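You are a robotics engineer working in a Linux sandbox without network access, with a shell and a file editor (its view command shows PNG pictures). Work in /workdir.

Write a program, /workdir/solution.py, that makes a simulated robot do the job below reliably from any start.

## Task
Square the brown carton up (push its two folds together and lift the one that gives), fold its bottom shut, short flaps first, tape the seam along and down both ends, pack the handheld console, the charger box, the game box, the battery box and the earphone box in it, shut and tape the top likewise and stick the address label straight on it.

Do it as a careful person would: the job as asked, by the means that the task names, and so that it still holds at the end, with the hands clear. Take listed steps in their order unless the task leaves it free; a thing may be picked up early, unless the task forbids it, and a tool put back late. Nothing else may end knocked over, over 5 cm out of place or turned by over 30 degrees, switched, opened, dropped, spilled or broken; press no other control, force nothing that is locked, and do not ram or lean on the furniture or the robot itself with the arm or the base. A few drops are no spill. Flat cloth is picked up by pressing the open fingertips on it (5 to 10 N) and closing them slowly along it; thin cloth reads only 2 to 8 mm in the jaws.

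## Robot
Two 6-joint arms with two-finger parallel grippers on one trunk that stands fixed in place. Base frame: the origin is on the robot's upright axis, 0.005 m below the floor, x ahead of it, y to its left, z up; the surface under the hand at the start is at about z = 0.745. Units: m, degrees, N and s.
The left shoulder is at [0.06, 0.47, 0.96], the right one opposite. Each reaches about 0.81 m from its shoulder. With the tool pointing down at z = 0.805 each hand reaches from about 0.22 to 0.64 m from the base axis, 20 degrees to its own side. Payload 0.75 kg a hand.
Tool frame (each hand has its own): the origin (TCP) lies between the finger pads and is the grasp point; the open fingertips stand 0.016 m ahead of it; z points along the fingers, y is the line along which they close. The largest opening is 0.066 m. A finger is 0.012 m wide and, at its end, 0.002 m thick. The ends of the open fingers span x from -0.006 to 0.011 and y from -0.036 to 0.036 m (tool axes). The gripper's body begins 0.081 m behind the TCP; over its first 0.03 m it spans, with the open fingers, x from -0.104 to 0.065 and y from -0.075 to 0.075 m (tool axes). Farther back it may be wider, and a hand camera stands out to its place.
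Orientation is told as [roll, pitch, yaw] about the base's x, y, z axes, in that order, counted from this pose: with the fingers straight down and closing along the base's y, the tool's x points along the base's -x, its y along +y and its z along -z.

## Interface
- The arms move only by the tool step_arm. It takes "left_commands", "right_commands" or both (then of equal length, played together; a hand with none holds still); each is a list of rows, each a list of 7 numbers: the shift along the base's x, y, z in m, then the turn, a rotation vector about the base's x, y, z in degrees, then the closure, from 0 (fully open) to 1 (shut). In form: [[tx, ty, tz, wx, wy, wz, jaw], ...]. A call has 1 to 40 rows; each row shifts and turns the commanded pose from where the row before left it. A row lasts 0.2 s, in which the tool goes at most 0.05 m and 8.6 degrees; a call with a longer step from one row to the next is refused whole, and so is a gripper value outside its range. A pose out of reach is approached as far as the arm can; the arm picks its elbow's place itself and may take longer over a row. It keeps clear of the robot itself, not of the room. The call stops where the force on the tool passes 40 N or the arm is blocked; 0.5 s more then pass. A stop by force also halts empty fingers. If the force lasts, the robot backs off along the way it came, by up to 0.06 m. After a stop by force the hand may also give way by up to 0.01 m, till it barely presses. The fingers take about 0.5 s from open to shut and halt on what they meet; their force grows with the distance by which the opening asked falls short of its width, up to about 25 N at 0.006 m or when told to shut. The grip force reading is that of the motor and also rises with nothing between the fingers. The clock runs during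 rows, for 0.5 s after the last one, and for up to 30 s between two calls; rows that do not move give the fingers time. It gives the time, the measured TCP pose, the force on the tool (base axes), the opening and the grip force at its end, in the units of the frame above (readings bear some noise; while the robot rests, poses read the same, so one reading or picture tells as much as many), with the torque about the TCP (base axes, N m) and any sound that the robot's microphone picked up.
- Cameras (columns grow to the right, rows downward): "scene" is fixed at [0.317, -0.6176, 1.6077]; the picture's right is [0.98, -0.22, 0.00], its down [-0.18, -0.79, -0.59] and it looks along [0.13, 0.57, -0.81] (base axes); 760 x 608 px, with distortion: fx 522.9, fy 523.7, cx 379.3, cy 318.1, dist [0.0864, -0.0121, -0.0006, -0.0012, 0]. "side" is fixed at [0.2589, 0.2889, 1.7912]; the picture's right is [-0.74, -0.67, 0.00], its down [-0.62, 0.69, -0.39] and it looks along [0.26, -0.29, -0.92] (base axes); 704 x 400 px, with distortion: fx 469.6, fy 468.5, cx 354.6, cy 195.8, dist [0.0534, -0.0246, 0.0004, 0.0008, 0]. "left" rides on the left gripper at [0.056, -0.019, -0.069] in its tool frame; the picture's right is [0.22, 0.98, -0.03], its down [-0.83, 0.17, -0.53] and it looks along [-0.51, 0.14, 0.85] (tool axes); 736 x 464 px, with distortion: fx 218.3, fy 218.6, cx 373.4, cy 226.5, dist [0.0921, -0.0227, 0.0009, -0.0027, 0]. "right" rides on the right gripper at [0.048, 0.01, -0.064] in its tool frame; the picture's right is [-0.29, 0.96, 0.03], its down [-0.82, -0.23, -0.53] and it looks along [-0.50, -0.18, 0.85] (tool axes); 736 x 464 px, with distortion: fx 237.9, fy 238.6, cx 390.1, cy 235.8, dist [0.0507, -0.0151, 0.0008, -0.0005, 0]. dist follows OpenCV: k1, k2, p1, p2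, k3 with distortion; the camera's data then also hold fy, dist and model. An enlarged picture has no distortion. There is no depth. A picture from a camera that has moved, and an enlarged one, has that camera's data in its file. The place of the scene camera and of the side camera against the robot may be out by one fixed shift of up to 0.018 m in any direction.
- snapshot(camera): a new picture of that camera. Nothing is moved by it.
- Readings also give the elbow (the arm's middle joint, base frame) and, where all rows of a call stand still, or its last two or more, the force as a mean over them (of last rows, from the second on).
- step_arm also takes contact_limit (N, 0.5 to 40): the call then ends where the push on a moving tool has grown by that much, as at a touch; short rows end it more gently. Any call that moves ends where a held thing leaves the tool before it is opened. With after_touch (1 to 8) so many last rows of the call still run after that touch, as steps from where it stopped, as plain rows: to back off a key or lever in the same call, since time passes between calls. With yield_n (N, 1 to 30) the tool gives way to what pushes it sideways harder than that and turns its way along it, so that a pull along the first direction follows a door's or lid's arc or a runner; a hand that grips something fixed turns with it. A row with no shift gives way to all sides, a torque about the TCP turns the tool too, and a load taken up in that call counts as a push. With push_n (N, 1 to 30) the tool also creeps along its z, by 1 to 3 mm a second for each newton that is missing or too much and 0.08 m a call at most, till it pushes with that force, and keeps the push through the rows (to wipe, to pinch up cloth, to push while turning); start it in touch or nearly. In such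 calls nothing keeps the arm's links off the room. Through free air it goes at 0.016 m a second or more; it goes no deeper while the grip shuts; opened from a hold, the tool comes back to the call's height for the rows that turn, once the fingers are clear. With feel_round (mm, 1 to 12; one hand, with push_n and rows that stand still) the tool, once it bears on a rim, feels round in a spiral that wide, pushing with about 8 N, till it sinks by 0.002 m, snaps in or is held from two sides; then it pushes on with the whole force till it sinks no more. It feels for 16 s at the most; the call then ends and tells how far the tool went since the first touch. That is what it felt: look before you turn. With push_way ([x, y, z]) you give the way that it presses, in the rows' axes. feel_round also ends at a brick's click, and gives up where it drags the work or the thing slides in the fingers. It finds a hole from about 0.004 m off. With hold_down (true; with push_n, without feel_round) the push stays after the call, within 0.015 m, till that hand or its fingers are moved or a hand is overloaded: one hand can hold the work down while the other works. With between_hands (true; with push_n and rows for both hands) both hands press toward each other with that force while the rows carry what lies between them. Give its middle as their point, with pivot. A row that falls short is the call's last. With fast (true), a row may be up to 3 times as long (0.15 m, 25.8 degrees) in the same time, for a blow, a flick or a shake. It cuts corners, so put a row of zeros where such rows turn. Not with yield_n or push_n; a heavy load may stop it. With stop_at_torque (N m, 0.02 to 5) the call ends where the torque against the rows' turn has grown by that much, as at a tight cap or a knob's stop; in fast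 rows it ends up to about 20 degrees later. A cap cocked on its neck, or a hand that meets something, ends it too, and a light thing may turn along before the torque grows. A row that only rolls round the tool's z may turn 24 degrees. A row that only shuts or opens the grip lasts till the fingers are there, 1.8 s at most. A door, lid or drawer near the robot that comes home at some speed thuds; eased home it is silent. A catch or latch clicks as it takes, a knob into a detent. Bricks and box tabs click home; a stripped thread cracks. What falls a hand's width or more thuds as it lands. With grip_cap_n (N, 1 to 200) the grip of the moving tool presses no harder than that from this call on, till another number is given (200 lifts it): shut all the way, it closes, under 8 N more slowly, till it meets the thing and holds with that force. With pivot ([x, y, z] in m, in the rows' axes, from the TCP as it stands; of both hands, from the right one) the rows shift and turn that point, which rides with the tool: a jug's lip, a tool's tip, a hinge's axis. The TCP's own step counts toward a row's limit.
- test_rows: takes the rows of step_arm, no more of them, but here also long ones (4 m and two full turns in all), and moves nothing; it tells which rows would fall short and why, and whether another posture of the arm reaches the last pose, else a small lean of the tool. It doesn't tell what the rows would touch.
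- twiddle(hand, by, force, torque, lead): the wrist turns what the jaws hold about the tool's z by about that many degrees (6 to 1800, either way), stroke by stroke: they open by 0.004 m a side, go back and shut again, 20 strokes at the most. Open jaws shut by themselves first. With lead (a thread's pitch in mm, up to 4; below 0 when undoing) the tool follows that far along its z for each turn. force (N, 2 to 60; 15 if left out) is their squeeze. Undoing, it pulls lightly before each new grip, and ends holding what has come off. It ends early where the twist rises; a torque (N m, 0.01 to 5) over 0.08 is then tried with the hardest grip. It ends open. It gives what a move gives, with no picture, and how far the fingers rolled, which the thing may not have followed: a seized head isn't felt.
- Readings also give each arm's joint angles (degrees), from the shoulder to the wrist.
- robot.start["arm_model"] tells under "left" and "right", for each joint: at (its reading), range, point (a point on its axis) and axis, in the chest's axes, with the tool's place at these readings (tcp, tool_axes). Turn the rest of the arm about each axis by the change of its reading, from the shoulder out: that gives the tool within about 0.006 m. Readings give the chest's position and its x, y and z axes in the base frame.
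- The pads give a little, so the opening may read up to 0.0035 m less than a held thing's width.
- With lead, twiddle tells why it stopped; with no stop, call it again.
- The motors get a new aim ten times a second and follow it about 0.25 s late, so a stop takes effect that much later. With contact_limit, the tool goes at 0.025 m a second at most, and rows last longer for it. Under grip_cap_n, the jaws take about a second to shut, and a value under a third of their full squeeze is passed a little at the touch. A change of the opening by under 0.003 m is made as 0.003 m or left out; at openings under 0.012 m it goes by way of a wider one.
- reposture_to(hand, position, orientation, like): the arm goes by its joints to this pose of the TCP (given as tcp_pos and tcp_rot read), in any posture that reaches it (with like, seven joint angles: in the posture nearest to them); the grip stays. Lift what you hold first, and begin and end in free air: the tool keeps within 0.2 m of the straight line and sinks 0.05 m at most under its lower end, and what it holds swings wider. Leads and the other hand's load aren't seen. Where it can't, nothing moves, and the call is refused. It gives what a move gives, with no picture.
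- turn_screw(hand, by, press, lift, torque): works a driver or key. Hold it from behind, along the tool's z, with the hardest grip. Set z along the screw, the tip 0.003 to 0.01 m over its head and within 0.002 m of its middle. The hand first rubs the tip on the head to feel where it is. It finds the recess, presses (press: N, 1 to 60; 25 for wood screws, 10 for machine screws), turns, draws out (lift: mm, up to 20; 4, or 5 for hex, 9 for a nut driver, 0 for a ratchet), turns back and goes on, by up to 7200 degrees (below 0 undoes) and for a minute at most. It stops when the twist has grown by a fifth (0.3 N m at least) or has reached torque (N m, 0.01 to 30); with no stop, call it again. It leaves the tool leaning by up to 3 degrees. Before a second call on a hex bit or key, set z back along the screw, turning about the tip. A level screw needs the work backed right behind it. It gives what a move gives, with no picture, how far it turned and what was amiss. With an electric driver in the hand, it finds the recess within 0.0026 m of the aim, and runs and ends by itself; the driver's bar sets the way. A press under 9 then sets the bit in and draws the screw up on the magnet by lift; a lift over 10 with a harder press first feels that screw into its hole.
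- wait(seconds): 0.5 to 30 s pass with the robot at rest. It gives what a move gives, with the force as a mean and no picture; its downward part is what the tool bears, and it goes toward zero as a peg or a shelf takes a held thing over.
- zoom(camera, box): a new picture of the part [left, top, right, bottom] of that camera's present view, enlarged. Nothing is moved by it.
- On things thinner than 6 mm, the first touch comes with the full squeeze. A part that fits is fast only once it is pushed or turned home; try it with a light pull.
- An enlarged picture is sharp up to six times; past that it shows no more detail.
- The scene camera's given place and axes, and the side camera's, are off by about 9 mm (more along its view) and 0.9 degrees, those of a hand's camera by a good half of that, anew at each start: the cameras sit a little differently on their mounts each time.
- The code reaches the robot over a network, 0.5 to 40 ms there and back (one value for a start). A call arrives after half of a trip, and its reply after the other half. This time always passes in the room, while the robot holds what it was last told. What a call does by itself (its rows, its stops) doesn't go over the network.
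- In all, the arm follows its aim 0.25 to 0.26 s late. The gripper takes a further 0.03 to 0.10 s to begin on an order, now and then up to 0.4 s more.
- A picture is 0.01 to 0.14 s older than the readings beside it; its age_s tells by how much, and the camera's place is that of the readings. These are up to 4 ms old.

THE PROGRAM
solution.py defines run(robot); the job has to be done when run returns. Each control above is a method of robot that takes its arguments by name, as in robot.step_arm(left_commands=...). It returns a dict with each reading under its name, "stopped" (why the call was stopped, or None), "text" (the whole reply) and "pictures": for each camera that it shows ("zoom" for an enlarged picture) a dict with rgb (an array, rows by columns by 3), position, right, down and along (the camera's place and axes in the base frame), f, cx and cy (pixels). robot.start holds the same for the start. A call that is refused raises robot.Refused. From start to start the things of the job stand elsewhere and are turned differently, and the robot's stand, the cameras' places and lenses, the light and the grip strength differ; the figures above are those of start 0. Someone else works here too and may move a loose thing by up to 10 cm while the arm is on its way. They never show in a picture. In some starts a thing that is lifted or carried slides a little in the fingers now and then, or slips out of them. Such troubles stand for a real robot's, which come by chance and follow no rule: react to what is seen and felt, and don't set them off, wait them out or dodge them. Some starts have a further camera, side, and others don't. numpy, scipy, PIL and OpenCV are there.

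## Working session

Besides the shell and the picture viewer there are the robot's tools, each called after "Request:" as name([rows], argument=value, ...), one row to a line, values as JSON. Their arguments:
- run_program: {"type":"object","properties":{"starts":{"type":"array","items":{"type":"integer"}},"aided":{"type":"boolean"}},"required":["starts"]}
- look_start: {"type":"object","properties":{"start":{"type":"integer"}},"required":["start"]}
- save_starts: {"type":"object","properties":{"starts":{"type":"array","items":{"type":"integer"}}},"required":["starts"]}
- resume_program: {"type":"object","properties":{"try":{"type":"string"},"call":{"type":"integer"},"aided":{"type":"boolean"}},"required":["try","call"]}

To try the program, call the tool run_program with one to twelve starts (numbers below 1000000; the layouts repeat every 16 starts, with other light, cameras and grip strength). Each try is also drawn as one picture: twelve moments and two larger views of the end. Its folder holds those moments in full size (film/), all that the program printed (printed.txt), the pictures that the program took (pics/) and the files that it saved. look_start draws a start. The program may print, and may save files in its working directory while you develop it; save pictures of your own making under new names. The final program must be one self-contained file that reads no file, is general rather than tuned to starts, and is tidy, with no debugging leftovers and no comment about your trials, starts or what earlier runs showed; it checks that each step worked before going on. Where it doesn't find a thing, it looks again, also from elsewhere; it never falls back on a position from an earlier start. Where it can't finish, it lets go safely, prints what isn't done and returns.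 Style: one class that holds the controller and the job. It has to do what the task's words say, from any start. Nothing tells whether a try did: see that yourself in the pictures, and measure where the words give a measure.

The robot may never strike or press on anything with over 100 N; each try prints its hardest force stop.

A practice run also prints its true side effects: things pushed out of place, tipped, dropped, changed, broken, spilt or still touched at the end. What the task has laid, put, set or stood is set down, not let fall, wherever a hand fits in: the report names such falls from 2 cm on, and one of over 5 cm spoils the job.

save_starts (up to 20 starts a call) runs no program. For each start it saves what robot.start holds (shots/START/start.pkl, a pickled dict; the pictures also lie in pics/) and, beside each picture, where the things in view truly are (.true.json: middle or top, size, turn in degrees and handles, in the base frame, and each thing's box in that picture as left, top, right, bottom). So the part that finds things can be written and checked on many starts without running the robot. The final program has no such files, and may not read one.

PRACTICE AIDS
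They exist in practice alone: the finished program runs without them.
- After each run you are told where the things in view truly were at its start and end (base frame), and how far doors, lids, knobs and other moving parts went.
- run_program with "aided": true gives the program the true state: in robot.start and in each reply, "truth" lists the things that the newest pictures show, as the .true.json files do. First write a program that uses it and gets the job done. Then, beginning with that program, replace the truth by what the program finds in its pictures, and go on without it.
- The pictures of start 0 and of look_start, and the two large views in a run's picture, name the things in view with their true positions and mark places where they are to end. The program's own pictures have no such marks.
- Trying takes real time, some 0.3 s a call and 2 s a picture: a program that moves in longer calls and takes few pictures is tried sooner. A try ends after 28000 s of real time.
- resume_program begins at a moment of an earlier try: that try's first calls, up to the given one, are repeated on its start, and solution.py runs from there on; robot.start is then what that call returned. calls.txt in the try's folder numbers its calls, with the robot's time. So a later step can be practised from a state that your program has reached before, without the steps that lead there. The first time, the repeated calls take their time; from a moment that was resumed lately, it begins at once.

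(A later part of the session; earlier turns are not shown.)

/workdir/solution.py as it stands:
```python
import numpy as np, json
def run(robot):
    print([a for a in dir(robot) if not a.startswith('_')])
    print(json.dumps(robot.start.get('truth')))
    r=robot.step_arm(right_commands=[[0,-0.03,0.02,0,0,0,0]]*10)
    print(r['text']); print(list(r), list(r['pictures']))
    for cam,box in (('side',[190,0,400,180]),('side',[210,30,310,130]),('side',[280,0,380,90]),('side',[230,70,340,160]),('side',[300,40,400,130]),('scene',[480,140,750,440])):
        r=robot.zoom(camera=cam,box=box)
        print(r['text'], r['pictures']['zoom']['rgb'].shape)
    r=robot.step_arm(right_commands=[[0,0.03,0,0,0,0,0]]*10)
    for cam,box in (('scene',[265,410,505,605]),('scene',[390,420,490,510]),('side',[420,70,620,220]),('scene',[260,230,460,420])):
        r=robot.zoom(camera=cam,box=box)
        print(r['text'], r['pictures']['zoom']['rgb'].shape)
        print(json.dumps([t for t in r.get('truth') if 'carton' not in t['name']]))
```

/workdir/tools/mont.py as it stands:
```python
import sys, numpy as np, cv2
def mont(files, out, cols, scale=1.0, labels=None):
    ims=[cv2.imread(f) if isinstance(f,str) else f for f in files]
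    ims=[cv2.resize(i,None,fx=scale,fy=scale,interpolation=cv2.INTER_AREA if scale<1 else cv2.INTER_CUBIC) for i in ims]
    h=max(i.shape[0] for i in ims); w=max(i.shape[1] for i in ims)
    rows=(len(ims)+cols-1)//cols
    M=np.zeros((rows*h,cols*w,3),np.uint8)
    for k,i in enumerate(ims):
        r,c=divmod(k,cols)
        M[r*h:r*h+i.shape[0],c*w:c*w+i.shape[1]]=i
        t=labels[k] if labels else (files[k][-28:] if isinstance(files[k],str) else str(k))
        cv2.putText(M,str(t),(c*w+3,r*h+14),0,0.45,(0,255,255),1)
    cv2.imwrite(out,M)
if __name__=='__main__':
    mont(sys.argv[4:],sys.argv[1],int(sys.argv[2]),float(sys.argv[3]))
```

View /workdir/tmp/m.png

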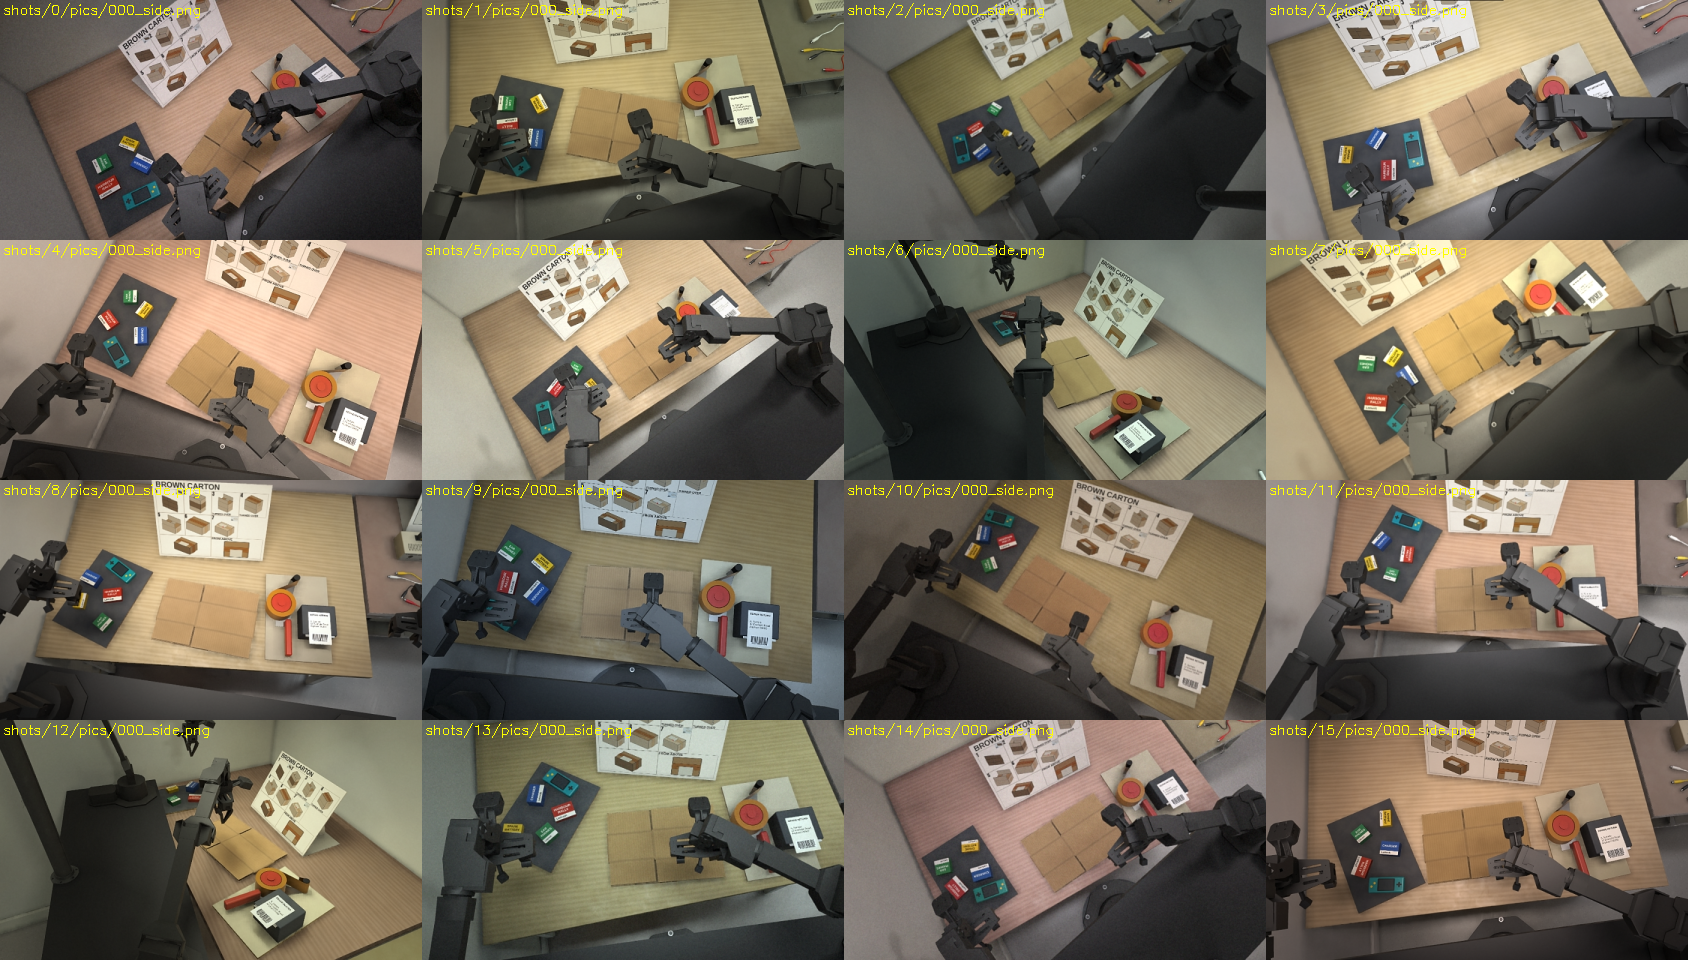

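View /workdir/tmp/m2.png

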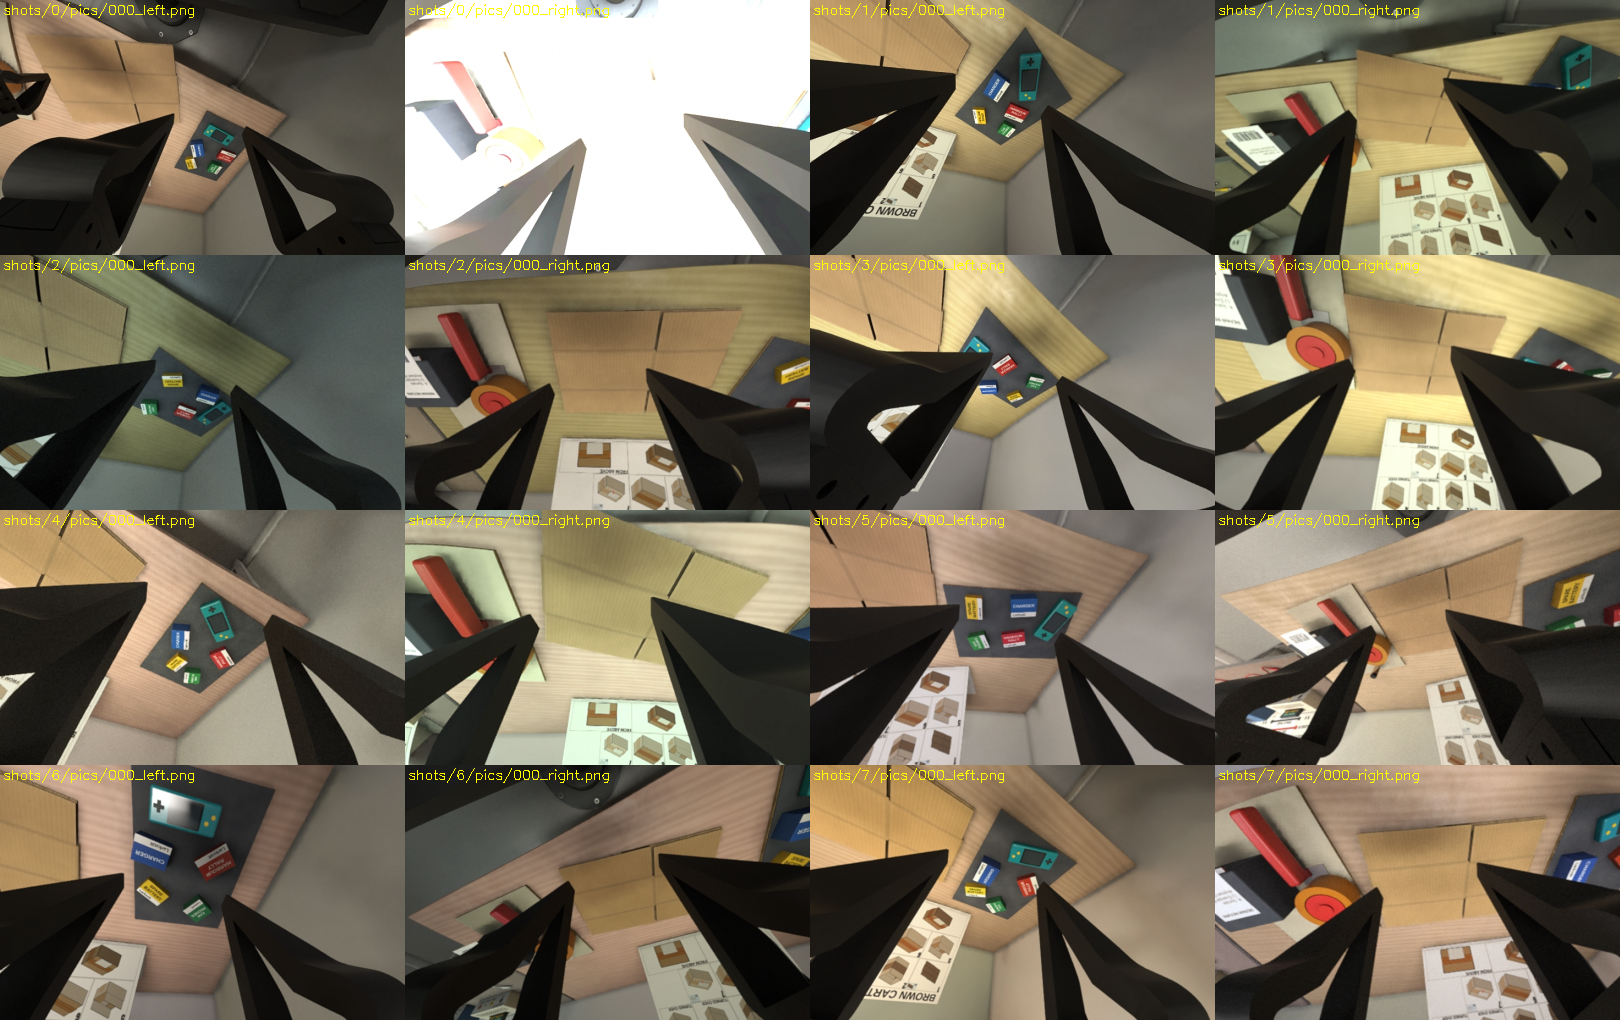

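Request:
run_program(starts=[0], aided=true)

```text
start 0: the program ran to its end; ended at 5 s after 12 calls; force stops 0; side effects: none; picture: runs/002_start0/film.png
truly, at the start (base frame, m): brown carton middle [0.402, 0.073, 0.747], turned -82.0 degrees; handheld console middle [0.537, 0.358, 0.763], turned -112.0 degrees; brown carton inside top [0.358, 0.066, 0.824], turned -82.0 degrees; charger box middle [0.614, 0.282, 0.771], turned 17.0 degrees; game box middle [0.645, 0.417, 0.763], turned -106.0 degrees; battery box middle [0.71, 0.265, 0.764], turned -159.0 degrees; earphone box middle [0.721, 0.377, 0.767], turned 164.0 degrees; address label middle [0.314, -0.424, 0.828], turned -101.0 degrees; brown carton back bottom flap middle [0.334, -0.088, 0.756], turned to 0.0 degrees (shut 90.0, open 0.0); brown carton back wall middle [0.422, -0.076, 0.756], turned to 178.0 degrees (shut 90.0, open 0.0); brown carton front bottom flap middle [0.314, 0.06, 0.747], turned to 0.0 degrees (shut 90.0, open 0.0); brown carton right bottom flap middle [0.343, -0.122, 0.75], turned to -0.0 degrees (shut 90.0, open 0.0); brown carton right wall middle [0.427, -0.111, 0.75], turned to 2.0 degrees (shut 90.0, open 0.0); brown carton left bottom flap middle [0.313, 0.096, 0.754], turned to 0.0 degrees (shut 90.0, open 0.0); brown carton left wall middle [0.397, 0.107, 0.754], turned to 2.0 degrees (shut 90.0, open 0.0); brown carton back top flap middle [0.51, -0.064, 0.756], turned to 0.0 degrees (shut 90.0, open 0.0)
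truly, at the end (base frame, m): brown carton middle [0.402, 0.073, 0.747], turned -82.0 degrees; handheld console middle [0.537, 0.358, 0.763], turned -112.0 degrees; brown carton inside top [0.358, 0.066, 0.824], turned -82.0 degrees; charger box middle [0.614, 0.282, 0.771], turned 17.0 degrees; game box middle [0.645, 0.417, 0.763], turned -106.0 degrees; battery box middle [0.71, 0.265, 0.764], turned -159.0 degrees; earphone box middle [0.721, 0.377, 0.767], turned 164.0 degrees; address label middle [0.314, -0.424, 0.828], turned -101.0 degrees; brown carton left bottom flap middle [0.313, 0.096, 0.754], turned to 0.0 degrees (shut 90.0, open 0.0); brown carton left wall middle [0.397, 0.107, 0.754], turned to 2.0 degrees (shut 90.0, open 0.0); brown carton left top flap middle [0.481, 0.119, 0.754], turned to 0.0 degrees (shut 90.0, open 0.0); brown carton front bottom flap middle [0.314, 0.06, 0.747], turned to 0.0 degrees (shut 90.0, open 0.0); brown carton back bottom flap middle [0.334, -0.088, 0.756], turned to 0.0 degrees (shut 90.0, open 0.0); brown carton right bottom flap middle [0.343, -0.122, 0.75], turned to -0.0 degrees (shut 90.0, open 0.0); brown carton front top flap middle [0.49, 0.085, 0.747], turned to 0.0 degrees (shut 90.0, open 0.0); brown carton back wall middle [0.422, -0.076, 0.756], turned to 178.0 degrees (shut 90.0, open 0.0)
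truly, parts that move: brown carton back bottom flap turns from 90 (shut) to 0 (open) degrees: 0 at the start, 0 to 0 on the way, 0 at the end; brown carton back wall turns from 90 (shut) to 0 (open) degrees: 178 at the start, 178 to 178 on the way, 178 at the end; brown carton front bottom flap turns from 90 (shut) to 0 (open) degrees: 0 at the start, 0 to 0 on the way, 0 at the end; brown carton right bottom flap turns from 90 (shut) to 0 (open) degrees: -0 at the start, -0 to -0 on the way, -0 at the end; brown carton right wall turns from 90 (shut) to 0 (open) degrees: 2 at the start, 2 to 2 on the way, 2 at the end; brown carton left bottom flap turns from 90 (shut) to 0 (open) degrees: 0 at the start, 0 to 0 on the way, 0 at the end; brown carton left wall turns from 90 (shut) to 0 (open) degrees: 2 at the start, 2 to 2 on the way, 2 at the end; brown carton back top flap turns from 90 (shut) to 0 (open) degrees: 0 at the start, 0 to 0 on the way, 0 at the end
.05, 0.035], "yaw": 17.0, "tilt": 0, "foot_top_z": [0.753, 0.788]}, {"name": "game box", "centre": [0.645, 0.417, 0.763], "size": [0.072, 0.054, 0.019], "yaw": -106.0, "tilt": 0, "foot_top_z": [0.753, 0.772]}, {"name": "battery box", "centre": [0.71, 0.265, 0.764], "size": [0.062, 0.041, 0.021], "yaw": -159.0, "tilt": 0, "foot_top_z": [0.753, 0.774]}, {"name": "earphone box", "centre": [0.721, 0.377, 0.767], "size": [0.054, 0.054, 0.027], "yaw": 164.0, "tilt": 0, "foot_top_z": [0.753, 0.78]}, {"name": "address label", "centre": [0.314, -0.424, 0.828], "size": [0.076, 0.114, 0.0], "yaw": -101.0, "tilt": 0, "foot_top_z": [0.828, 0.829]}]
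2.65 times; it has an f, cx and cy of its own (397, 704, 3)
[{"name": "handheld console", "centre": [0.537, 0.358, 0.763], "size": [0.123, 0.054, 0.02], "yaw": -112.0, "tilt": 0, "foot_top_z": [0.753, 0.773]}, {"name": "charger box", "centre": [0.614, 0.282, 0.771], "size": [0.067, 0.05, 0.035], "yaw": 17.0, "tilt": 0, "foot_top_z": [0.753, 0.788]}, {"name": "game box", "centre": [0.645, 0.417, 0.763], "size": [0.072, 0.054, 0.019], "yaw": -106.0, "tilt": 0, "foot_top_z": [0.753, 0.772]}, {"name": "battery box", "centre": [0.71, 0.265, 0.764], "size": [0.062, 0.041, 0.021], "yaw": -159.0, "tilt": 0, "foot_top_z": [0.753, 0.774]}, {"name": "earphone box", "centre": [0.721, 0.377, 0.767], "size": [0.054, 0.054, 0.027], "yaw": 164.0, "tilt": 0, "foot_top_z": [0.753, 0.78]}, {"name": "address label", "centre": [0.314, -0.424, 0.828], "size": [0.076, 0.114, 0.0], "yaw": -101.0, "tilt": 0, "foot_top_z": [0.828, 0.829]}]
3.21 times; it has an f, cx and cy of its own (607, 760, 3)
[{"name": "handheld console", "centre": [0.537, 0.358, 0.763], "size": [0.123, 0.054, 0.02], "yaw": -112.0, "tilt": 0, "foot_top_z": [0.753, 0.773]}, {"name": "charger box", "centre": [0.614, 0.282, 0.771], "size": [0.067, 0.05, 0.035], "yaw": 17.0, "tilt": 0, "foot_top_z": [0.753, 0.788]}, {"name": "game box", "centre": [0.645, 0.417, 0.763], "size": [0.072, 0.054, 0.019], "yaw": -106.0, "tilt": 0, "foot_top_z": [0.753, 0.772]}, {"name": "battery box", "centre": [0.71, 0.265, 0.764], "size": [0.062, 0.041, 0.021], "yaw": -159.0, "tilt": 0, "foot_top_z": [0.753, 0.774]}, {"name": "earphone box", "centre": [0.721, 0.377, 0.767], "size": [0.054, 0.054, 0.027], "yaw": 164.0, "tilt": 0, "foot_top_z": [0.753, 0.78]}, {"name": "address label", "centre": [0.314, -0.424, 0.828], "size": [0.076, 0.114, 0.0], "yaw":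 -101.0, "tilt": 0, "foot_top_z": [0.828, 0.829]}]
```

```bash
cd /workdir; ls -R runs/002_start0; cut -c1-1500 runs/002_start0/printed.txt | head -40; cat runs/002_start0/calls.txt
```

```text
runs/002_start0:
calls.txt
film
film.png
pics
printed.txt
solution.py

runs/002_start0/film:
00_0s.png
01_0s.png
02_0s.png
03_0s.png
04_0s.png
05_0s.png
06_5s.png
07_5s.png
08_5s.png
09_5s.png
10_5s.png
11_5s.png

runs/002_start0/pics:
000_left.json
000_left.png
000_right.json
000_right.png
000_scene.json
000_scene.png
000_side.json
000_side.png
002_zoom.json
002_zoom.png
003_zoom.json
003_zoom.png
004_zoom.json
004_zoom.png
005_zoom.json
005_zoom.png
006_zoom.json
006_zoom.png
007_zoom.json
007_zoom.png
009_zoom.json
009_zoom.png
010_zoom.json
010_zoom.png
011_zoom.json
011_zoom.png
012_zoom.json
012_zoom.png
['Refused', 'start']
[{"name": "brown carton", "centre": [0.402, 0.073, 0.747], "size": [0.22, 0.101, 0.004], "yaw": -82.0, "tilt": 0, "foot_top_z": [0.745, 0.749]}, {"name": "handheld console", "centre": [0.537, 0.358, 0.763], "size": [0.123, 0.054, 0.02], "yaw": -112.0, "tilt": 0, "foot_top_z": [0.753, 0.773]}, {"name": "brown carton inside", "top": [0.358, 0.066, 0.824], "size": [0.208, 0.138], "yaw": -82.0}, {"name": "charger box", "centre": [0.614, 0.282, 0.771], "size": [0.067, 0.05, 0.035], "yaw": 17.0, "tilt": 0, "foot_top_z": [0.753, 0.788]}, {"name": "game box", "centre": [0.645, 0.417, 0.763], "size": [0.072, 0.054, 0.019], "yaw": -106.0, "tilt": 0, "foot_top_z": [0.753, 0.772]}, {"name": "battery box", "centre": [0.71, 0.265, 0.764], "size": [0.062, 0.041, 0.021], "yaw": -159.0, "tilt": 0, "foot_top_z": [0.753, 0.774]}, {"name": "earphone box", "centre": [0.721, 0.377, 0.767], "size": [0.054, 0.054, 0.027], "yaw": 164.0, "tilt": 0, "foot_top_z": [0.753, 0.78]},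 {"name": "address label", "centre": [0.314, -0.424, 0.828], "size": [0.076, 0.114, 0.0], "yaw": -101.0, "tilt": 0, "foot_top_z": [0.828, 0.829]}, {"name": "brown carton back bottom flap", "centre": [0.334, -0.088, 0.756], "handles": [[0.31, -0.128, 0.756]], "moves": "turns", "axis": [0.14, -0.99, 0.0], "pivot": [0.372, -0.083, 0.756], "now": 0.0, "shut_open": [90.0, 0.0]}, {"name": "brown carton back wall", "centre": [0.422, -0.076, 0.756], "moves": "turns", "axis": [-0.99, -0.14, 0.0], "pivot": [0.437, -0.185, 0.754], "now": 1
time: 2.5
left_tcp_pos: [0.3277, 0.2601, 1.0919]
left_tcp_rot: [0.4, 0.6, 0.0]
left_wrist_force: [-1.0, -0.4, -0.1]
left_moment: [0.03, 0.04, -0.04]
left_width: 0.066
left_finger_force: 0.0
left_joint angles: [38.0, -3.0, 0.0, 87.4, 0.1, 96.3, 38.0]
left_elbow: [0.0949, 0.443, 1.263]
right_tcp_pos: [0.3576, -0.3155, 1.1595]
right_tcp_rot: [-0.7, 1.6, 0.1]
right_wrist_force: [-0.6, -0.8, -5.3]
right_moment: [0.11, -0.15, -0.06]
right_width: 0.066
right_finger_force: 0.0
right_joint angles: [27.3, -0.2, 0.0, 71.0, 0.1, 111.0, 27.3]
right_elbow: [0.112, -0.4429, 1.26]
right joints allow a turn about the tool's z of: [140.0, -200.0]
chest position: [0.0001, -0.0, 0.96]
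chest axes: [[1.0, 0.0, 0.0], [0.0, 1.0, 0.0], [0.0, 0.0, 1.0]]
['stopped', 'text', 'time', 'left_tcp_pos', 'left_tcp_rot', 'left_wrist_force', 'left_moment', 'left_width', 'left_finger_force', 'left_joint angles', 'left_elbow', 'right_tcp_pos', 'right_tcp_rot', 'right_wrist_force', 'right_moment', 'right_width', 'right_finger_force', 'right_joint angles', 'right_elbow', "right joints allow a turn about the tool's z of", 'chest position', 'chest axes', 'truth', 'pictures'] []
2.22 times; it has an f, cx and cy of its own (397, 704, 3)
3.99 times; it has an f, cx and cy of its own (397, 704, 3)
4.46 times; it has an f, cx and cy of its own (397, 704, 3)
4.41 times; it has an f, cx and cy of its own (397, 704, 3)
4.43 times; it has an f, cx and cy of its own (397, 704, 3)
2.05 times; it has an f, cx and cy of its own (607, 760, 3)
3.19 times; it has an f, cx and cy of its own (607, 760, 3)
[{"name": "handheld console", "centre": [0.537, 0.358, 0.763], "size": [0.123, 0.054, 0.02], "yaw": -112.0, "tilt": 0, "foot_top_z": [0.753, 0.773]}, {"name": "charger box", "centre": [0.614, 0.282, 0.771], "size": [0.067, 0.05, 0.035], "yaw": 17.0, "tilt": 0, "foot_top_z": [0.753, 0.788]}, {"name": "game box", "centre": [0.645, 0.417, 0.763], "size": [0.072, 0.054, 0.019], "yaw": -106.0, "tilt": 0, "foot_top_z": [0.753, 0.772]}, {"name": "battery box", "centre": [0.71, 0.265, 0.764], "size": [0.062, 0.041, 0.021], "yaw": -159.0, "tilt": 0, "foot_top_z": [0.753, 0.774]}, {"name": "earphone box", "centre": [0.721, 0.377, 0.767], "size": [0.054, 0.054, 0.027], "yaw": 164.0, "tilt": 0, "foot_top_z": [0.753, 0.78]}, {"name": "address label", "centre": [0.314, -0.424, 0.828], "size": [0.076, 0.114, 0.0], "yaw": -101.0, "tilt": 0, "foot_top_z": [0.828, 0.829]}]
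6.86 times; it has an f, cx and cy of its own (607, 760, 3)
[{"name": "handheld console", "centre": [0.537, 0.358, 0.763], "size": [0.123, 0.054, 0.02], "yaw": -112.0, "tilt": 0, "foot_top_z": [0.753, 0.773]}, {"name": "charger box", "centre": [0.614, 0.282, 0.771], "size": [0.067, 0.05, 0.035], "yaw": 17.0, "tilt": 0, "foot_top_z": [0.753, 0.788]}, {"name": "game box", "centre": [0.645, 0.417, 0.763], "size": [0.072, 0.054, 0.019], "yaw": -106.0, "tilt": 0, "foot_top_z": [0.753, 0.772]}, {"name": "battery box", "centre": [0.71, 0.265, 0.764], "size": [0.062, 0.041, 0.021], "yaw": -159.0, "tilt": 0, "foot_top_z": [0.753, 0.774]}, {"name": "earphone box", "centre": [0.721, 0.377, 0.767], "size": [0.054, 0.054, 0.027], "yaw": 164.0, "tilt": 0, "foot_top_z": [0.753, 0.78]}, {"name": "address label", "centre": [0.314, -0.424, 0.828], "size": [0.076, 0.114, 0.0], "yaw": -101.0, "tilt": 0, "foot_top_z": [0.828, 0.829]}]
2.65 times; it has an f, cx and cy of its own (397, 704, 3)
[{"name": "handheld console", "centre": [0.537, 0.358, 0.763], "size": [0.123, 0.054, 0.02], "yaw": -112.0, "tilt": 0, "foot_top_z": [0.753, 0.773]}, {"name": "charger box", "centre": [0.614, 0.282, 0.771], "size": [0.067, 0.05, 0.035], "yaw": 17.0, "tilt": 0, "foot_top_z": [0.753, 0.788]}, {"name": "game box", "centre": [0.645, 0.417, 0.763], "size": [0.072, 0.054, 0.019], "yaw": -106.0, "tilt": 0, "foot_top_z": [0.753, 0.772]}, {"name": "battery box", "centre": [0.71, 0.265, 0.764], "size": [0.062, 0.041, 0.021], "yaw": -159.0, "tilt": 0, "foot_top_z": [0.753, 0.774]}, {"name": "earphone box", "centre": [0.721, 0.377, 0.767], "size": [0.054, 0.054, 0.027], "yaw": 164.0, "tilt": 0, "foot_top_z": [0.753, 0.78]}, {"name": "address label", "centre": [0.314, -0.424, 0.828], "size": [0.076, 0.114, 0.0], "yaw":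 -101.0, "tilt": 0, "foot_top_z": [0.828, 0.829]}]
3.21 times; it has an f, cx and cy of its own (607, 760, 3)
[{"name": "handheld console", "centre": [0.537, 0.358, 0.763], "size": [0.123, 0.054, 0.02], "yaw": -112.0, "tilt": 0, "foot_top_z": [0.753, 0.773]}, {"name": "charger box", "centre": [0.614, 0.282, 0.771], "size": [0.067, 0.05, 0.035], "yaw": 17.0, "tilt": 0, "foot_top_z": [0.753, 0.788]}, {"name": "game box", "centre": [0.645, 0.417, 0.763], "size": [0.072, 0.054, 0.019], "yaw": -106.0, "tilt": 0, "foot_top_z": [0.753, 0.772]}, {"name": "battery box", "centre": [0.71, 0.265, 0.764], "size": [0.062, 0.041, 0.021], "yaw": -159.0, "tilt": 0, "foot_top_z": [0.753, 0.774]}, {"name": "earphone box", "centre": [0.721, 0.377, 0.767], "size": [0.054, 0.054, 0.027], "yaw": 164.0, "tilt": 0, "foot_top_z": [0.753, 0.78]}, {"name": "address label", "centre": [0.314, -0.424, 0.828], "size": [0.076, 0.114, 0.0], "yaw": -101.0, "tilt": 0, "foot_top_z": [0.828, 0.829]}]
1 2.5 s step_arm
2 2.6 s zoom
3 2.6 s zoom
4 2.6 s zoom
5 2.6 s zoom
6 2.7 s zoom
7 2.7 s zoom
8 4.6 s step_arm
9 4.6 s zoom
10 4.7 s zoom
11 4.7 s zoom
12 4.7 s zoom
```

```bash
cd /workdir; P=runs/002_start0/pics; python3 tools/mont.py tmp/m.png 2 1.0 $P/003_zoom.png $P/004_zoom.png $P/005_zoom.png $P/006_zoom.png; python3 tools/mont.py tmp/m2.png 2 1.0 $P/009_zoom.png $P/010_zoom.png $P/007_zoom.png $P/012_zoom.png
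```

```text
(no output)
```

View /workdir/tmp/m.png

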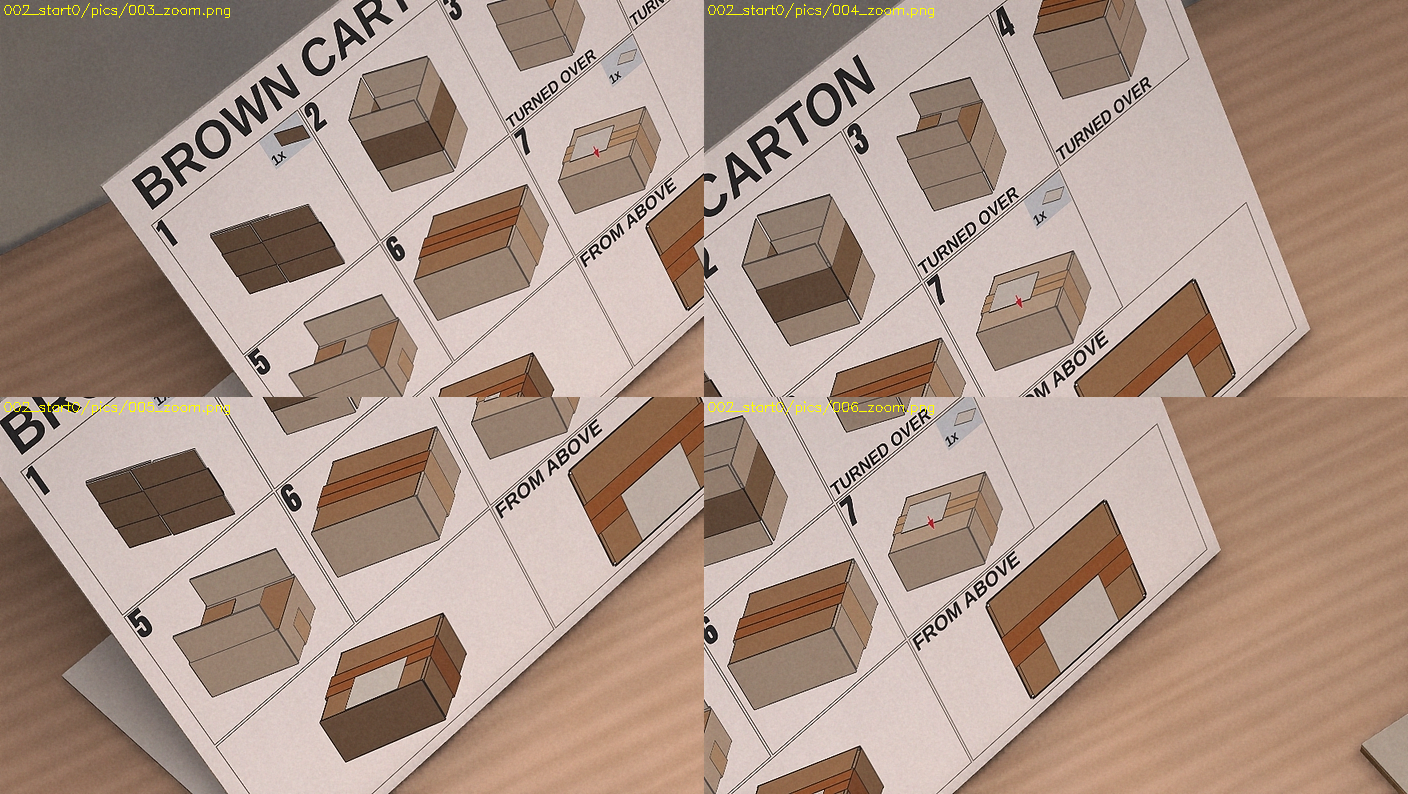

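View /workdir/tmp/m2.png

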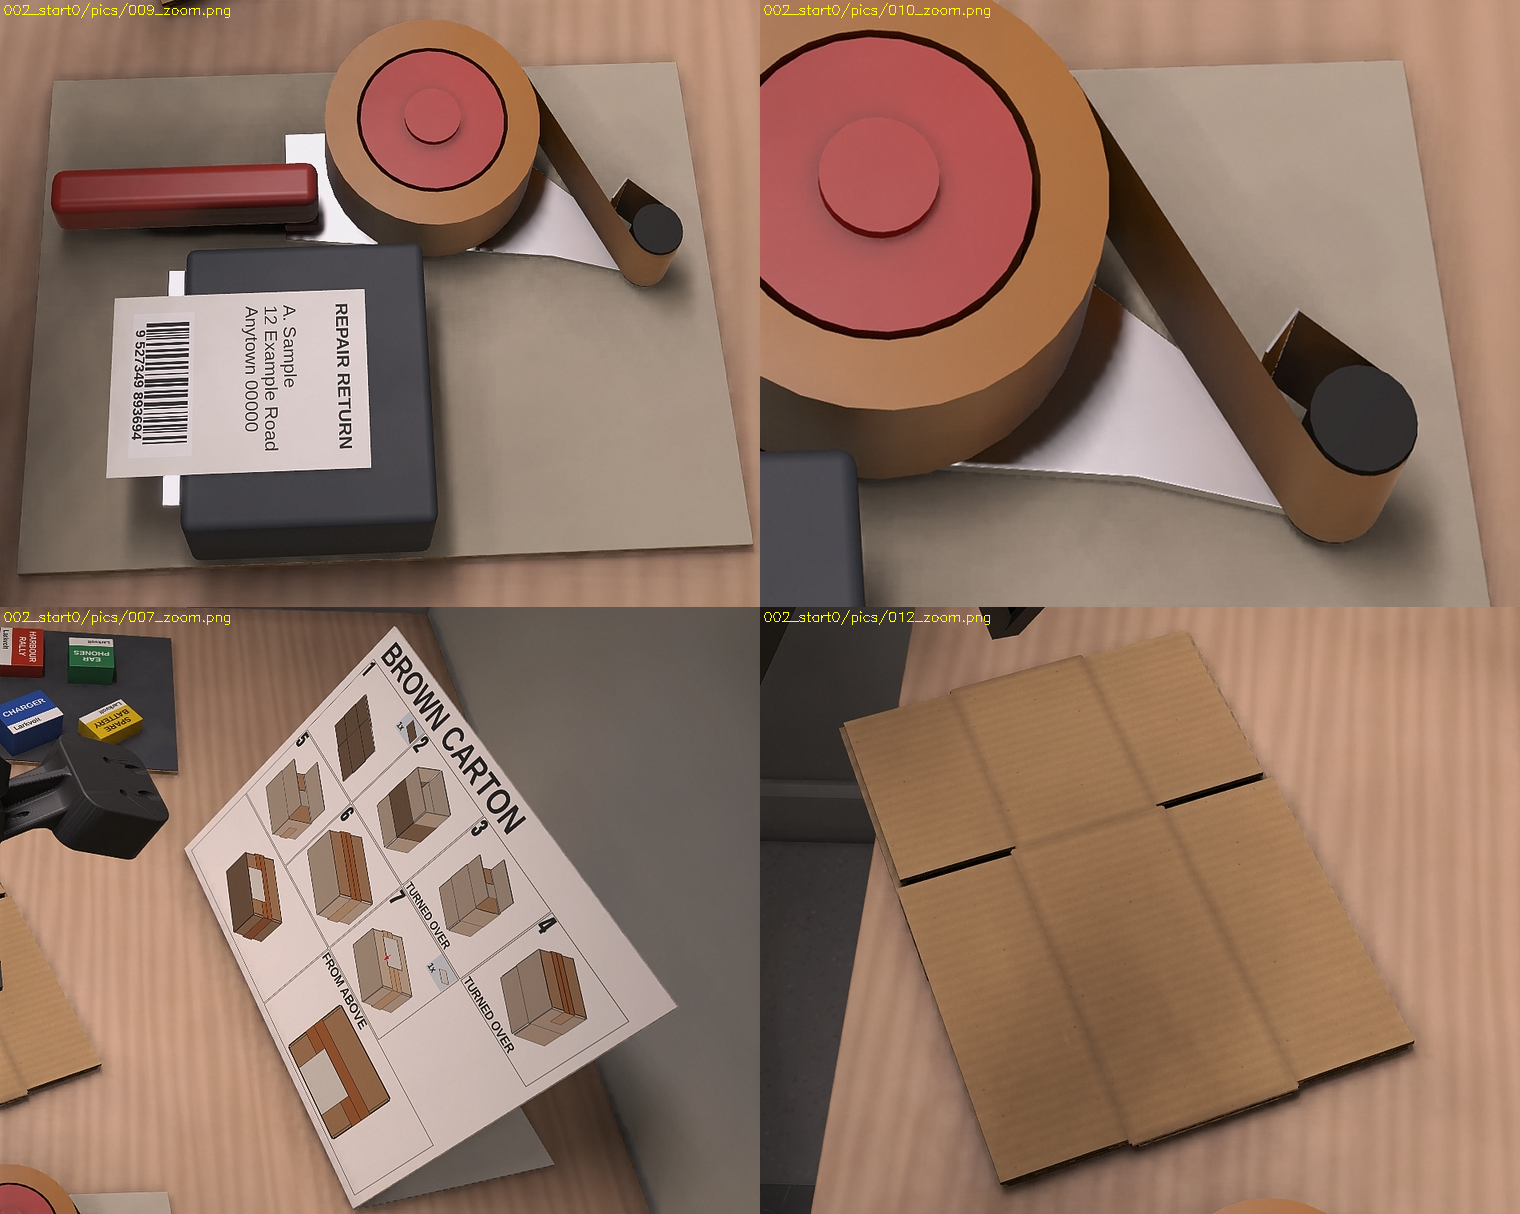

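View /workdir/runs/002_start0/film.png

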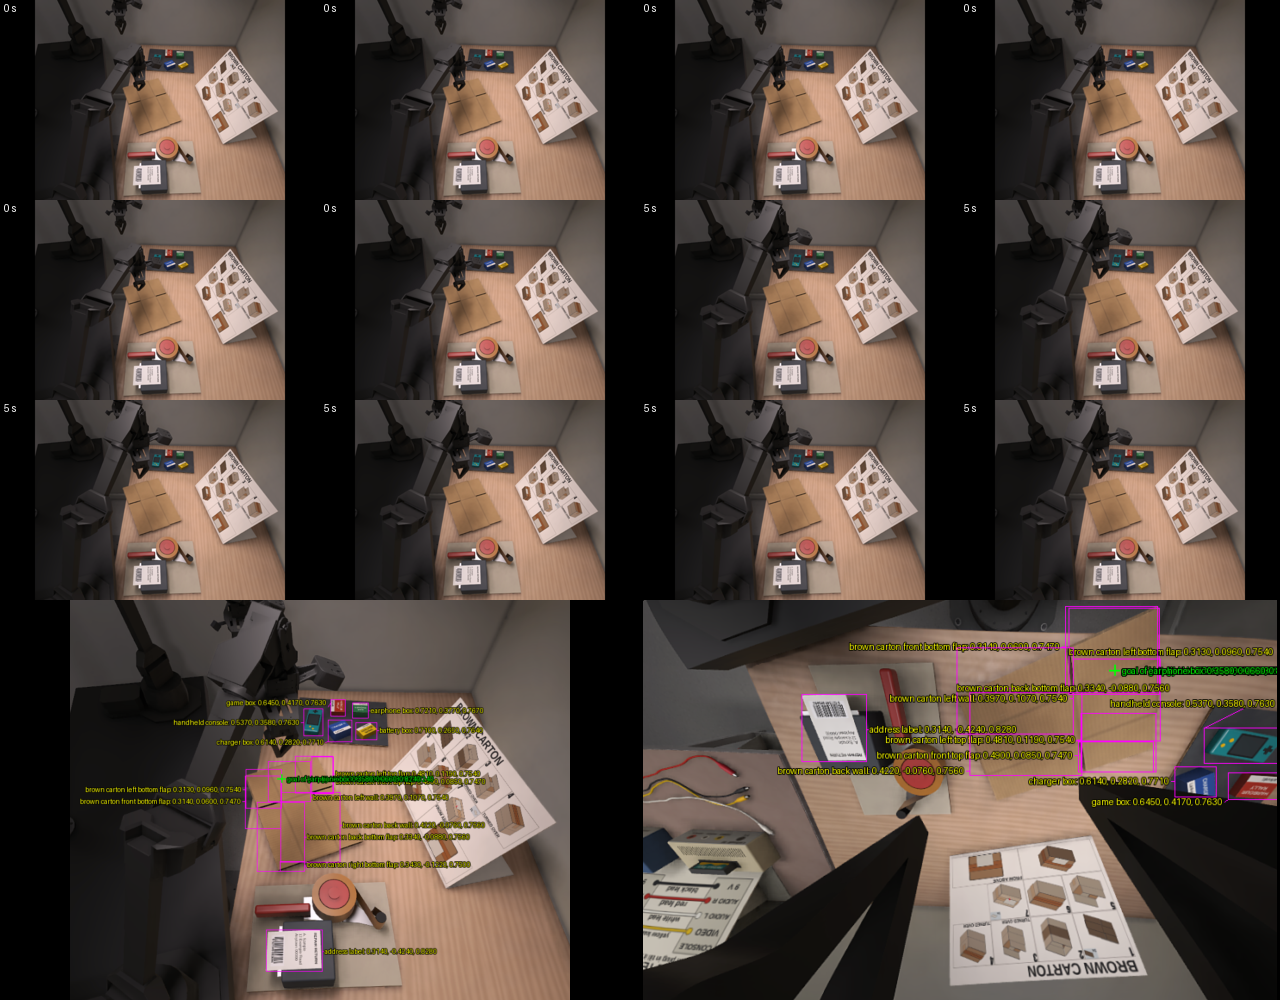

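```bash
cd /workdir; python3 - <<'EOF'
import pkgutil
print(sorted(m.name for m in pkgutil.iter_modules() if 'site-packages' in str(getattr(m.module_finder,'path',''))))
import pickle, numpy as np
from scipy.spatial.transform import Rotation as Rot
np.set_printoptions(precision=3,suppress=True,linewidth=200)
for s in range(16):
    d=pickle.load(open(f'/workdir/shots/{s}/start.pkl','rb'))
    o=[]
    for h in ('left','right'):
        R=Rot.from_euler('xyz',d[h+'_tcp_rot'],degrees=True).as_matrix()@np.diag([-1,1,-1.]);p=d['pictures'][h]
        o+=[R.T@(p['position']-d[h+'_tcp_pos']),R.T@p['along'],p['f']]
    print(s,*o,d['pictures']['scene']['position'],d['pictures']['scene']['f'])
EOF
which gcc g++ cc clang; mkdir -p dev; cat > dev/lib0.py <<'EOF'
import numpy as np, json, time, pickle, cv2
from scipy.spatial.transform import Rotation as Rot
np.set_printoptions(precision=4, suppress=True, linewidth=200)
DOWN=np.diag([-1.,1,-1]); X,Y,Z=np.eye(3)
def unit(v): v=np.asarray(v,float); return v/np.linalg.norm(v)
def rot(ax,deg): return Rot.from_rotvec(unit(ax)*np.radians(deg)).as_matrix()
def rvec(R): return np.degrees(Rot.from_matrix(R).as_rotvec())
def rmat(v): return Rot.from_rotvec(np.radians(v)).as_matrix()
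def aim(z,y):
    z=unit(z); y=np.asarray(y,float); y=unit(y-z*(y@z)); return np.c_[np.cross(y,z),y,z]
class Dev:
    def __init__(s,robot):
        s.r=robot; s.last=robot.start; s.cmd={}; s.jaw={}; s.T={}; s.t0=time.time()
        for h in ('left','right'):
            s.cmd[h]=s.pose(h); s.jaw[h]=1.0 if s.last[h+'_finger_force']>3 else float(np.clip(1-s.last[h+'_width']/0.066,0,1))
        s.note(robot.start)
    def note(s,r):
        for t in r.get('truth') or []: s.T[t['name']]=t
        s.now={t['name']:t for t in r.get('truth') or []}
    def pose(s,h):
        return np.array(s.last[h+'_tcp_pos']),Rot.from_euler('xyz',s.last[h+'_tcp_rot'],degrees=True).as_matrix()@DOWN
    def go(s,left=None,right=None,v=0.03,w=7,**kw):
        """each: list of (p,R,jaw) with None = keep"""
        W={h:(x if isinstance(x,list) else [x]) for h,x in (('left',left),('right',right)) if x is not None}
        n=max(len(x) for x in W.values()); rows={h:[] for h in W}
        for i in range(n):
            seg={};k=1
            for h,x in W.items():
                p,R,j=(tuple(x[i])+(None,None))[:3] if i<len(x) else (None,None,None)
                p0,R0=s.cmd[h]; p=p0 if p is None else np.array(p,float); R=R0 if R is None else R
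                if j is not None: s.jaw[h]=j
                seg[h]=np.r_[p-p0,rvec(R@R0.T)]; s.cmd[h]=(p,R)
                k=max(k,int(np.ceil(max(np.linalg.norm(seg[h][:3])/v,np.linalg.norm(seg[h][3:])/w)-1e-9)))
            for h in W: rows[h]+=[list(map(float,seg[h]/k))+[float(s.jaw[h])]]*k
        N=len(next(iter(rows.values())))
        for a in range(0,N,40):
            s.last=s.r.step_arm(**{h+'_commands':rows[h][a:a+40] for h in W},**kw); s.note(s.last)
            extra=[l for l in s.last['text'].split('\n') if not l.startswith(('time','left_','right_','chest','left joints','right joints'))]
            if extra: print('  !!',extra)
            if s.last['stopped']:
                print('  STOP',s.last['stopped'])
                for h in W: s.cmd[h]=s.pose(h)
                return False
        return True
    def show(s,tag='',hs=('left','right')):
        for h in hs:
            p,R=s.pose(h); print(tag,'t%.1f'%s.last['time'],h[0],p,'err',np.round((p-s.cmd[h][0])*1000,1),np.round(rvec(R@s.cmd[h][1].T),1),'F',s.last[h+'_wrist_force'],'w',s.last[h+'_width'],'q',np.round(s.last[h+'_joint angles']).astype(int)[[0,1,3,4,5,6]])
    def snap(s,c):
        r=s.r.snapshot(camera=c); s.note(r); return r['pictures'][c]
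    def zoom(s,c,p,half):
        k=s.r.start['pictures'].get(c) or s.__dict__.setdefault('cam_'+c,None) or s.snap(c); s.__dict__['cam_'+c]=k
        d=np.asarray(p)-k['position']; z=d@k['along']; u=k['cx']+k['f']*(d@k['right'])/z; v=k['cy']+k['f']*(d@k['down'])/z
        H,Wd=k['rgb'].shape[:2]; b=k['f']*half/z; a=b*Wd/H
        r=s.r.zoom(camera=c,box=[int(max(0,u-a)),int(max(0,v-b)),int(min(Wd,u+a)),int(min(H,v+b))]); s.note(r); return r['pictures']['zoom']
    def angles(s,tag=''):
        c=s.now.get('brown carton')
        print(tag,{n[13:].replace(' bottom flap','B').replace(' top flap','T').replace(' wall','W'):t['now'] for n,t in s.now.items() if 'now' in t}, c and (c['centre'],c['yaw'],c['tilt']))
EOF
cat > dev/e1.py <<'EOF'
def run(robot):
    d=Dev(robot)
    c=d.T['brown carton']; a=np.radians(c['yaw']); u=np.array([np.cos(a),np.sin(a),0]); f=np.cross(Z,u)  # u: to the right, f: away
    z0=c['foot_top_z'][0]; C=np.array(c['centre']); C[2]=z0
    Lf=C-0.11*u; H=C+0.11*u; Rf=C+0.26*u
    for i in range(3):
        d.go(right=(None,None)); d.show('still',['right'])
    RL=aim(-Z*np.cos(0.7)+u*np.sin(0.7),f); RR=aim(-Z*np.cos(0.7)-u*np.sin(0.7),-f)
    tip=lambda p,R:(p-0.016*R[:,2],R)
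    d.go(left=tip(Lf-0.03*u+0.08*Z,RL),right=tip(Rf+0.03*u+0.08*Z,RR)); d.show('above')
    print('real',time.time()-d.t0)
    for h in (0.03,0.02,0.015,0.01,0.005,0.0,-0.005):
        d.go(left=tip(Lf-0.02*u+h*Z,RL),right=tip(Rf+0.02*u+h*Z,RR),v=0.01); d.show('h%.3f'%h)
    print('real',time.time()-d.t0)
    d.snap('left'); d.snap('right'); d.zoom('scene',H,0.25)
    print('real',time.time()-d.t0)
    d.go(left=tip(Lf-0.003*u,RL),right=tip(Rf-0.005*u,RR),v=0.005); d.show('in'); d.angles()
    for ang in (5,10,20,30,45,60,75,90):
        t=np.radians(ang); 
        d.go(right=tip(H+0.138*(u*np.cos(t)+Z*np.sin(t)),RR),v=0.005); d.show('a%d'%ang); d.angles()
        if ang in (10,45,90): d.zoom('scene',H,0.25); d.angles()
    d.snap('left'); d.snap('right'); d.snap('side'); d.angles()
    d.go(right=(d.cmd['right'][0]+0.1*u+0.03*Z,None),v=0.01); d.angles()
    d.zoom('scene',H,0.25); d.angles()
    print('real',time.time()-d.t0, d.last['time'])
EOF
cat dev/lib0.py dev/e1.py > solution.py
```

```text
['OpenGL', 'PIL', 'absl', 'etils', 'fsspec', 'glfw', 'importlib_resources', 'mujoco', 'numpy', 'scipy', 'typing_extensions', 'zipp']
0 [ 0.057 -0.021 -0.069] [-0.515  0.139  0.846] 218.3 [ 0.047  0.01  -0.065] [-0.496 -0.176  0.85 ] 237.9 [ 0.317 -0.618  1.608] 522.9
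1 [ 0.047 -0.009 -0.065] [-0.64   0.166  0.751] 195.7 [ 0.048  0.017 -0.07 ] [-0.629 -0.123  0.767] 258.5 [ 0.141 -0.544  1.546] 598.2
2 [ 0.054 -0.012 -0.064] [-0.54   0.15   0.828] 215.8 [ 0.052  0.014 -0.07 ] [-0.533 -0.158  0.831] 281.7 [-0.638 -0.935  1.797] 810.7
3 [ 0.046 -0.018 -0.065] [-0.548  0.113  0.829] 175.6 [ 0.047  0.016 -0.067] [-0.604 -0.092  0.791] 245.0 [-0.063 -0.301  1.586] 579.0
4 [ 0.043 -0.018 -0.063] [-0.564  0.125  0.816] 310.0 [ 0.048  0.021 -0.065] [-0.635 -0.151  0.758] 264.6 [ 0.581 -0.645  1.622] 535.4
5 [ 0.046 -0.007 -0.064] [-0.535  0.124  0.836] 244.2 [ 0.05   0.017 -0.069] [-0.567 -0.202  0.799] 204.3 [ 0.39  -0.991  1.677] 835.3
6 [ 0.055 -0.011 -0.065] [-0.503  0.191  0.843] 255.6 [ 0.052  0.01  -0.068] [-0.595 -0.142  0.791] 227.1 [ 0.89  -0.474  1.51 ] 615.1
7 [ 0.052 -0.018 -0.064] [-0.625  0.217  0.75 ] 236.7 [ 0.051  0.014 -0.067] [-0.576 -0.104  0.811] 273.5 [ 0.553 -0.971  1.7  ] 852.0
8 [ 0.047 -0.008 -0.065] [-0.618  0.215  0.756] 203.0 [ 0.05   0.015 -0.068] [-0.577 -0.118  0.808] 269.2 [ 0.178 -0.695  1.602] 536.9
9 [ 0.055 -0.01  -0.069] [-0.612  0.159  0.775] 236.4 [ 0.056  0.015 -0.069] [-0.539 -0.1    0.837] 284.1 [ 0.888 -0.633  1.883] 827.0
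10 [ 0.051 -0.022 -0.068] [-0.602  0.121  0.789] 273.5 [ 0.054  0.02  -0.067] [-0.557 -0.109  0.823] 203.6 [0.01  0.559 1.673] 660.6
11 [ 0.049 -0.017 -0.067] [-0.516  0.103  0.85 ] 229.9 [ 0.051  0.014 -0.069] [-0.638 -0.183  0.748] 227.6 [-0.438 -1.043  1.827] 810.7
12 [ 0.056 -0.019 -0.069] [-0.525  0.2    0.827] 239.2 [ 0.044  0.017 -0.066] [-0.537 -0.17   0.826] 274.2 [ 0.844 -0.733  1.8  ] 739.6
13 [ 0.048 -0.007 -0.066] [-0.588  0.216  0.779] 264.3 [ 0.049  0.011 -0.065] [-0.583 -0.085  0.808] 298.5 [ 0.65  -0.575  1.566] 535.1
14 [ 0.045 -0.014 -0.064] [-0.615  0.094  0.783] 223.6 [ 0.05   0.011 -0.068] [-0.546 -0.127  0.828] 217.9 [ 0.173 -0.45   1.661] 524.1
15 [ 0.052 -0.016 -0.069] [-0.515  0.205  0.832] 222.1 [ 0.053  0.016 -0.07 ] [-0.563 -0.199  0.802] 202.5 [ 0.521 -0.884  1.744] 741.7
which: no gcc in (/usr/local/sbin:/usr/local/bin:/usr/sbin:/usr/bin:/sbin:/bin)
which: no g++ in (/usr/local/sbin:/usr/local/bin:/usr/sbin:/usr/bin:/sbin:/bin)
which: no cc in (/usr/local/sbin:/usr/local/bin:/usr/sbin:/usr/bin:/sbin:/bin)
which: no clang in (/usr/local/sbin:/usr/local/bin:/usr/sbin:/usr/bin:/sbin:/bin)
```

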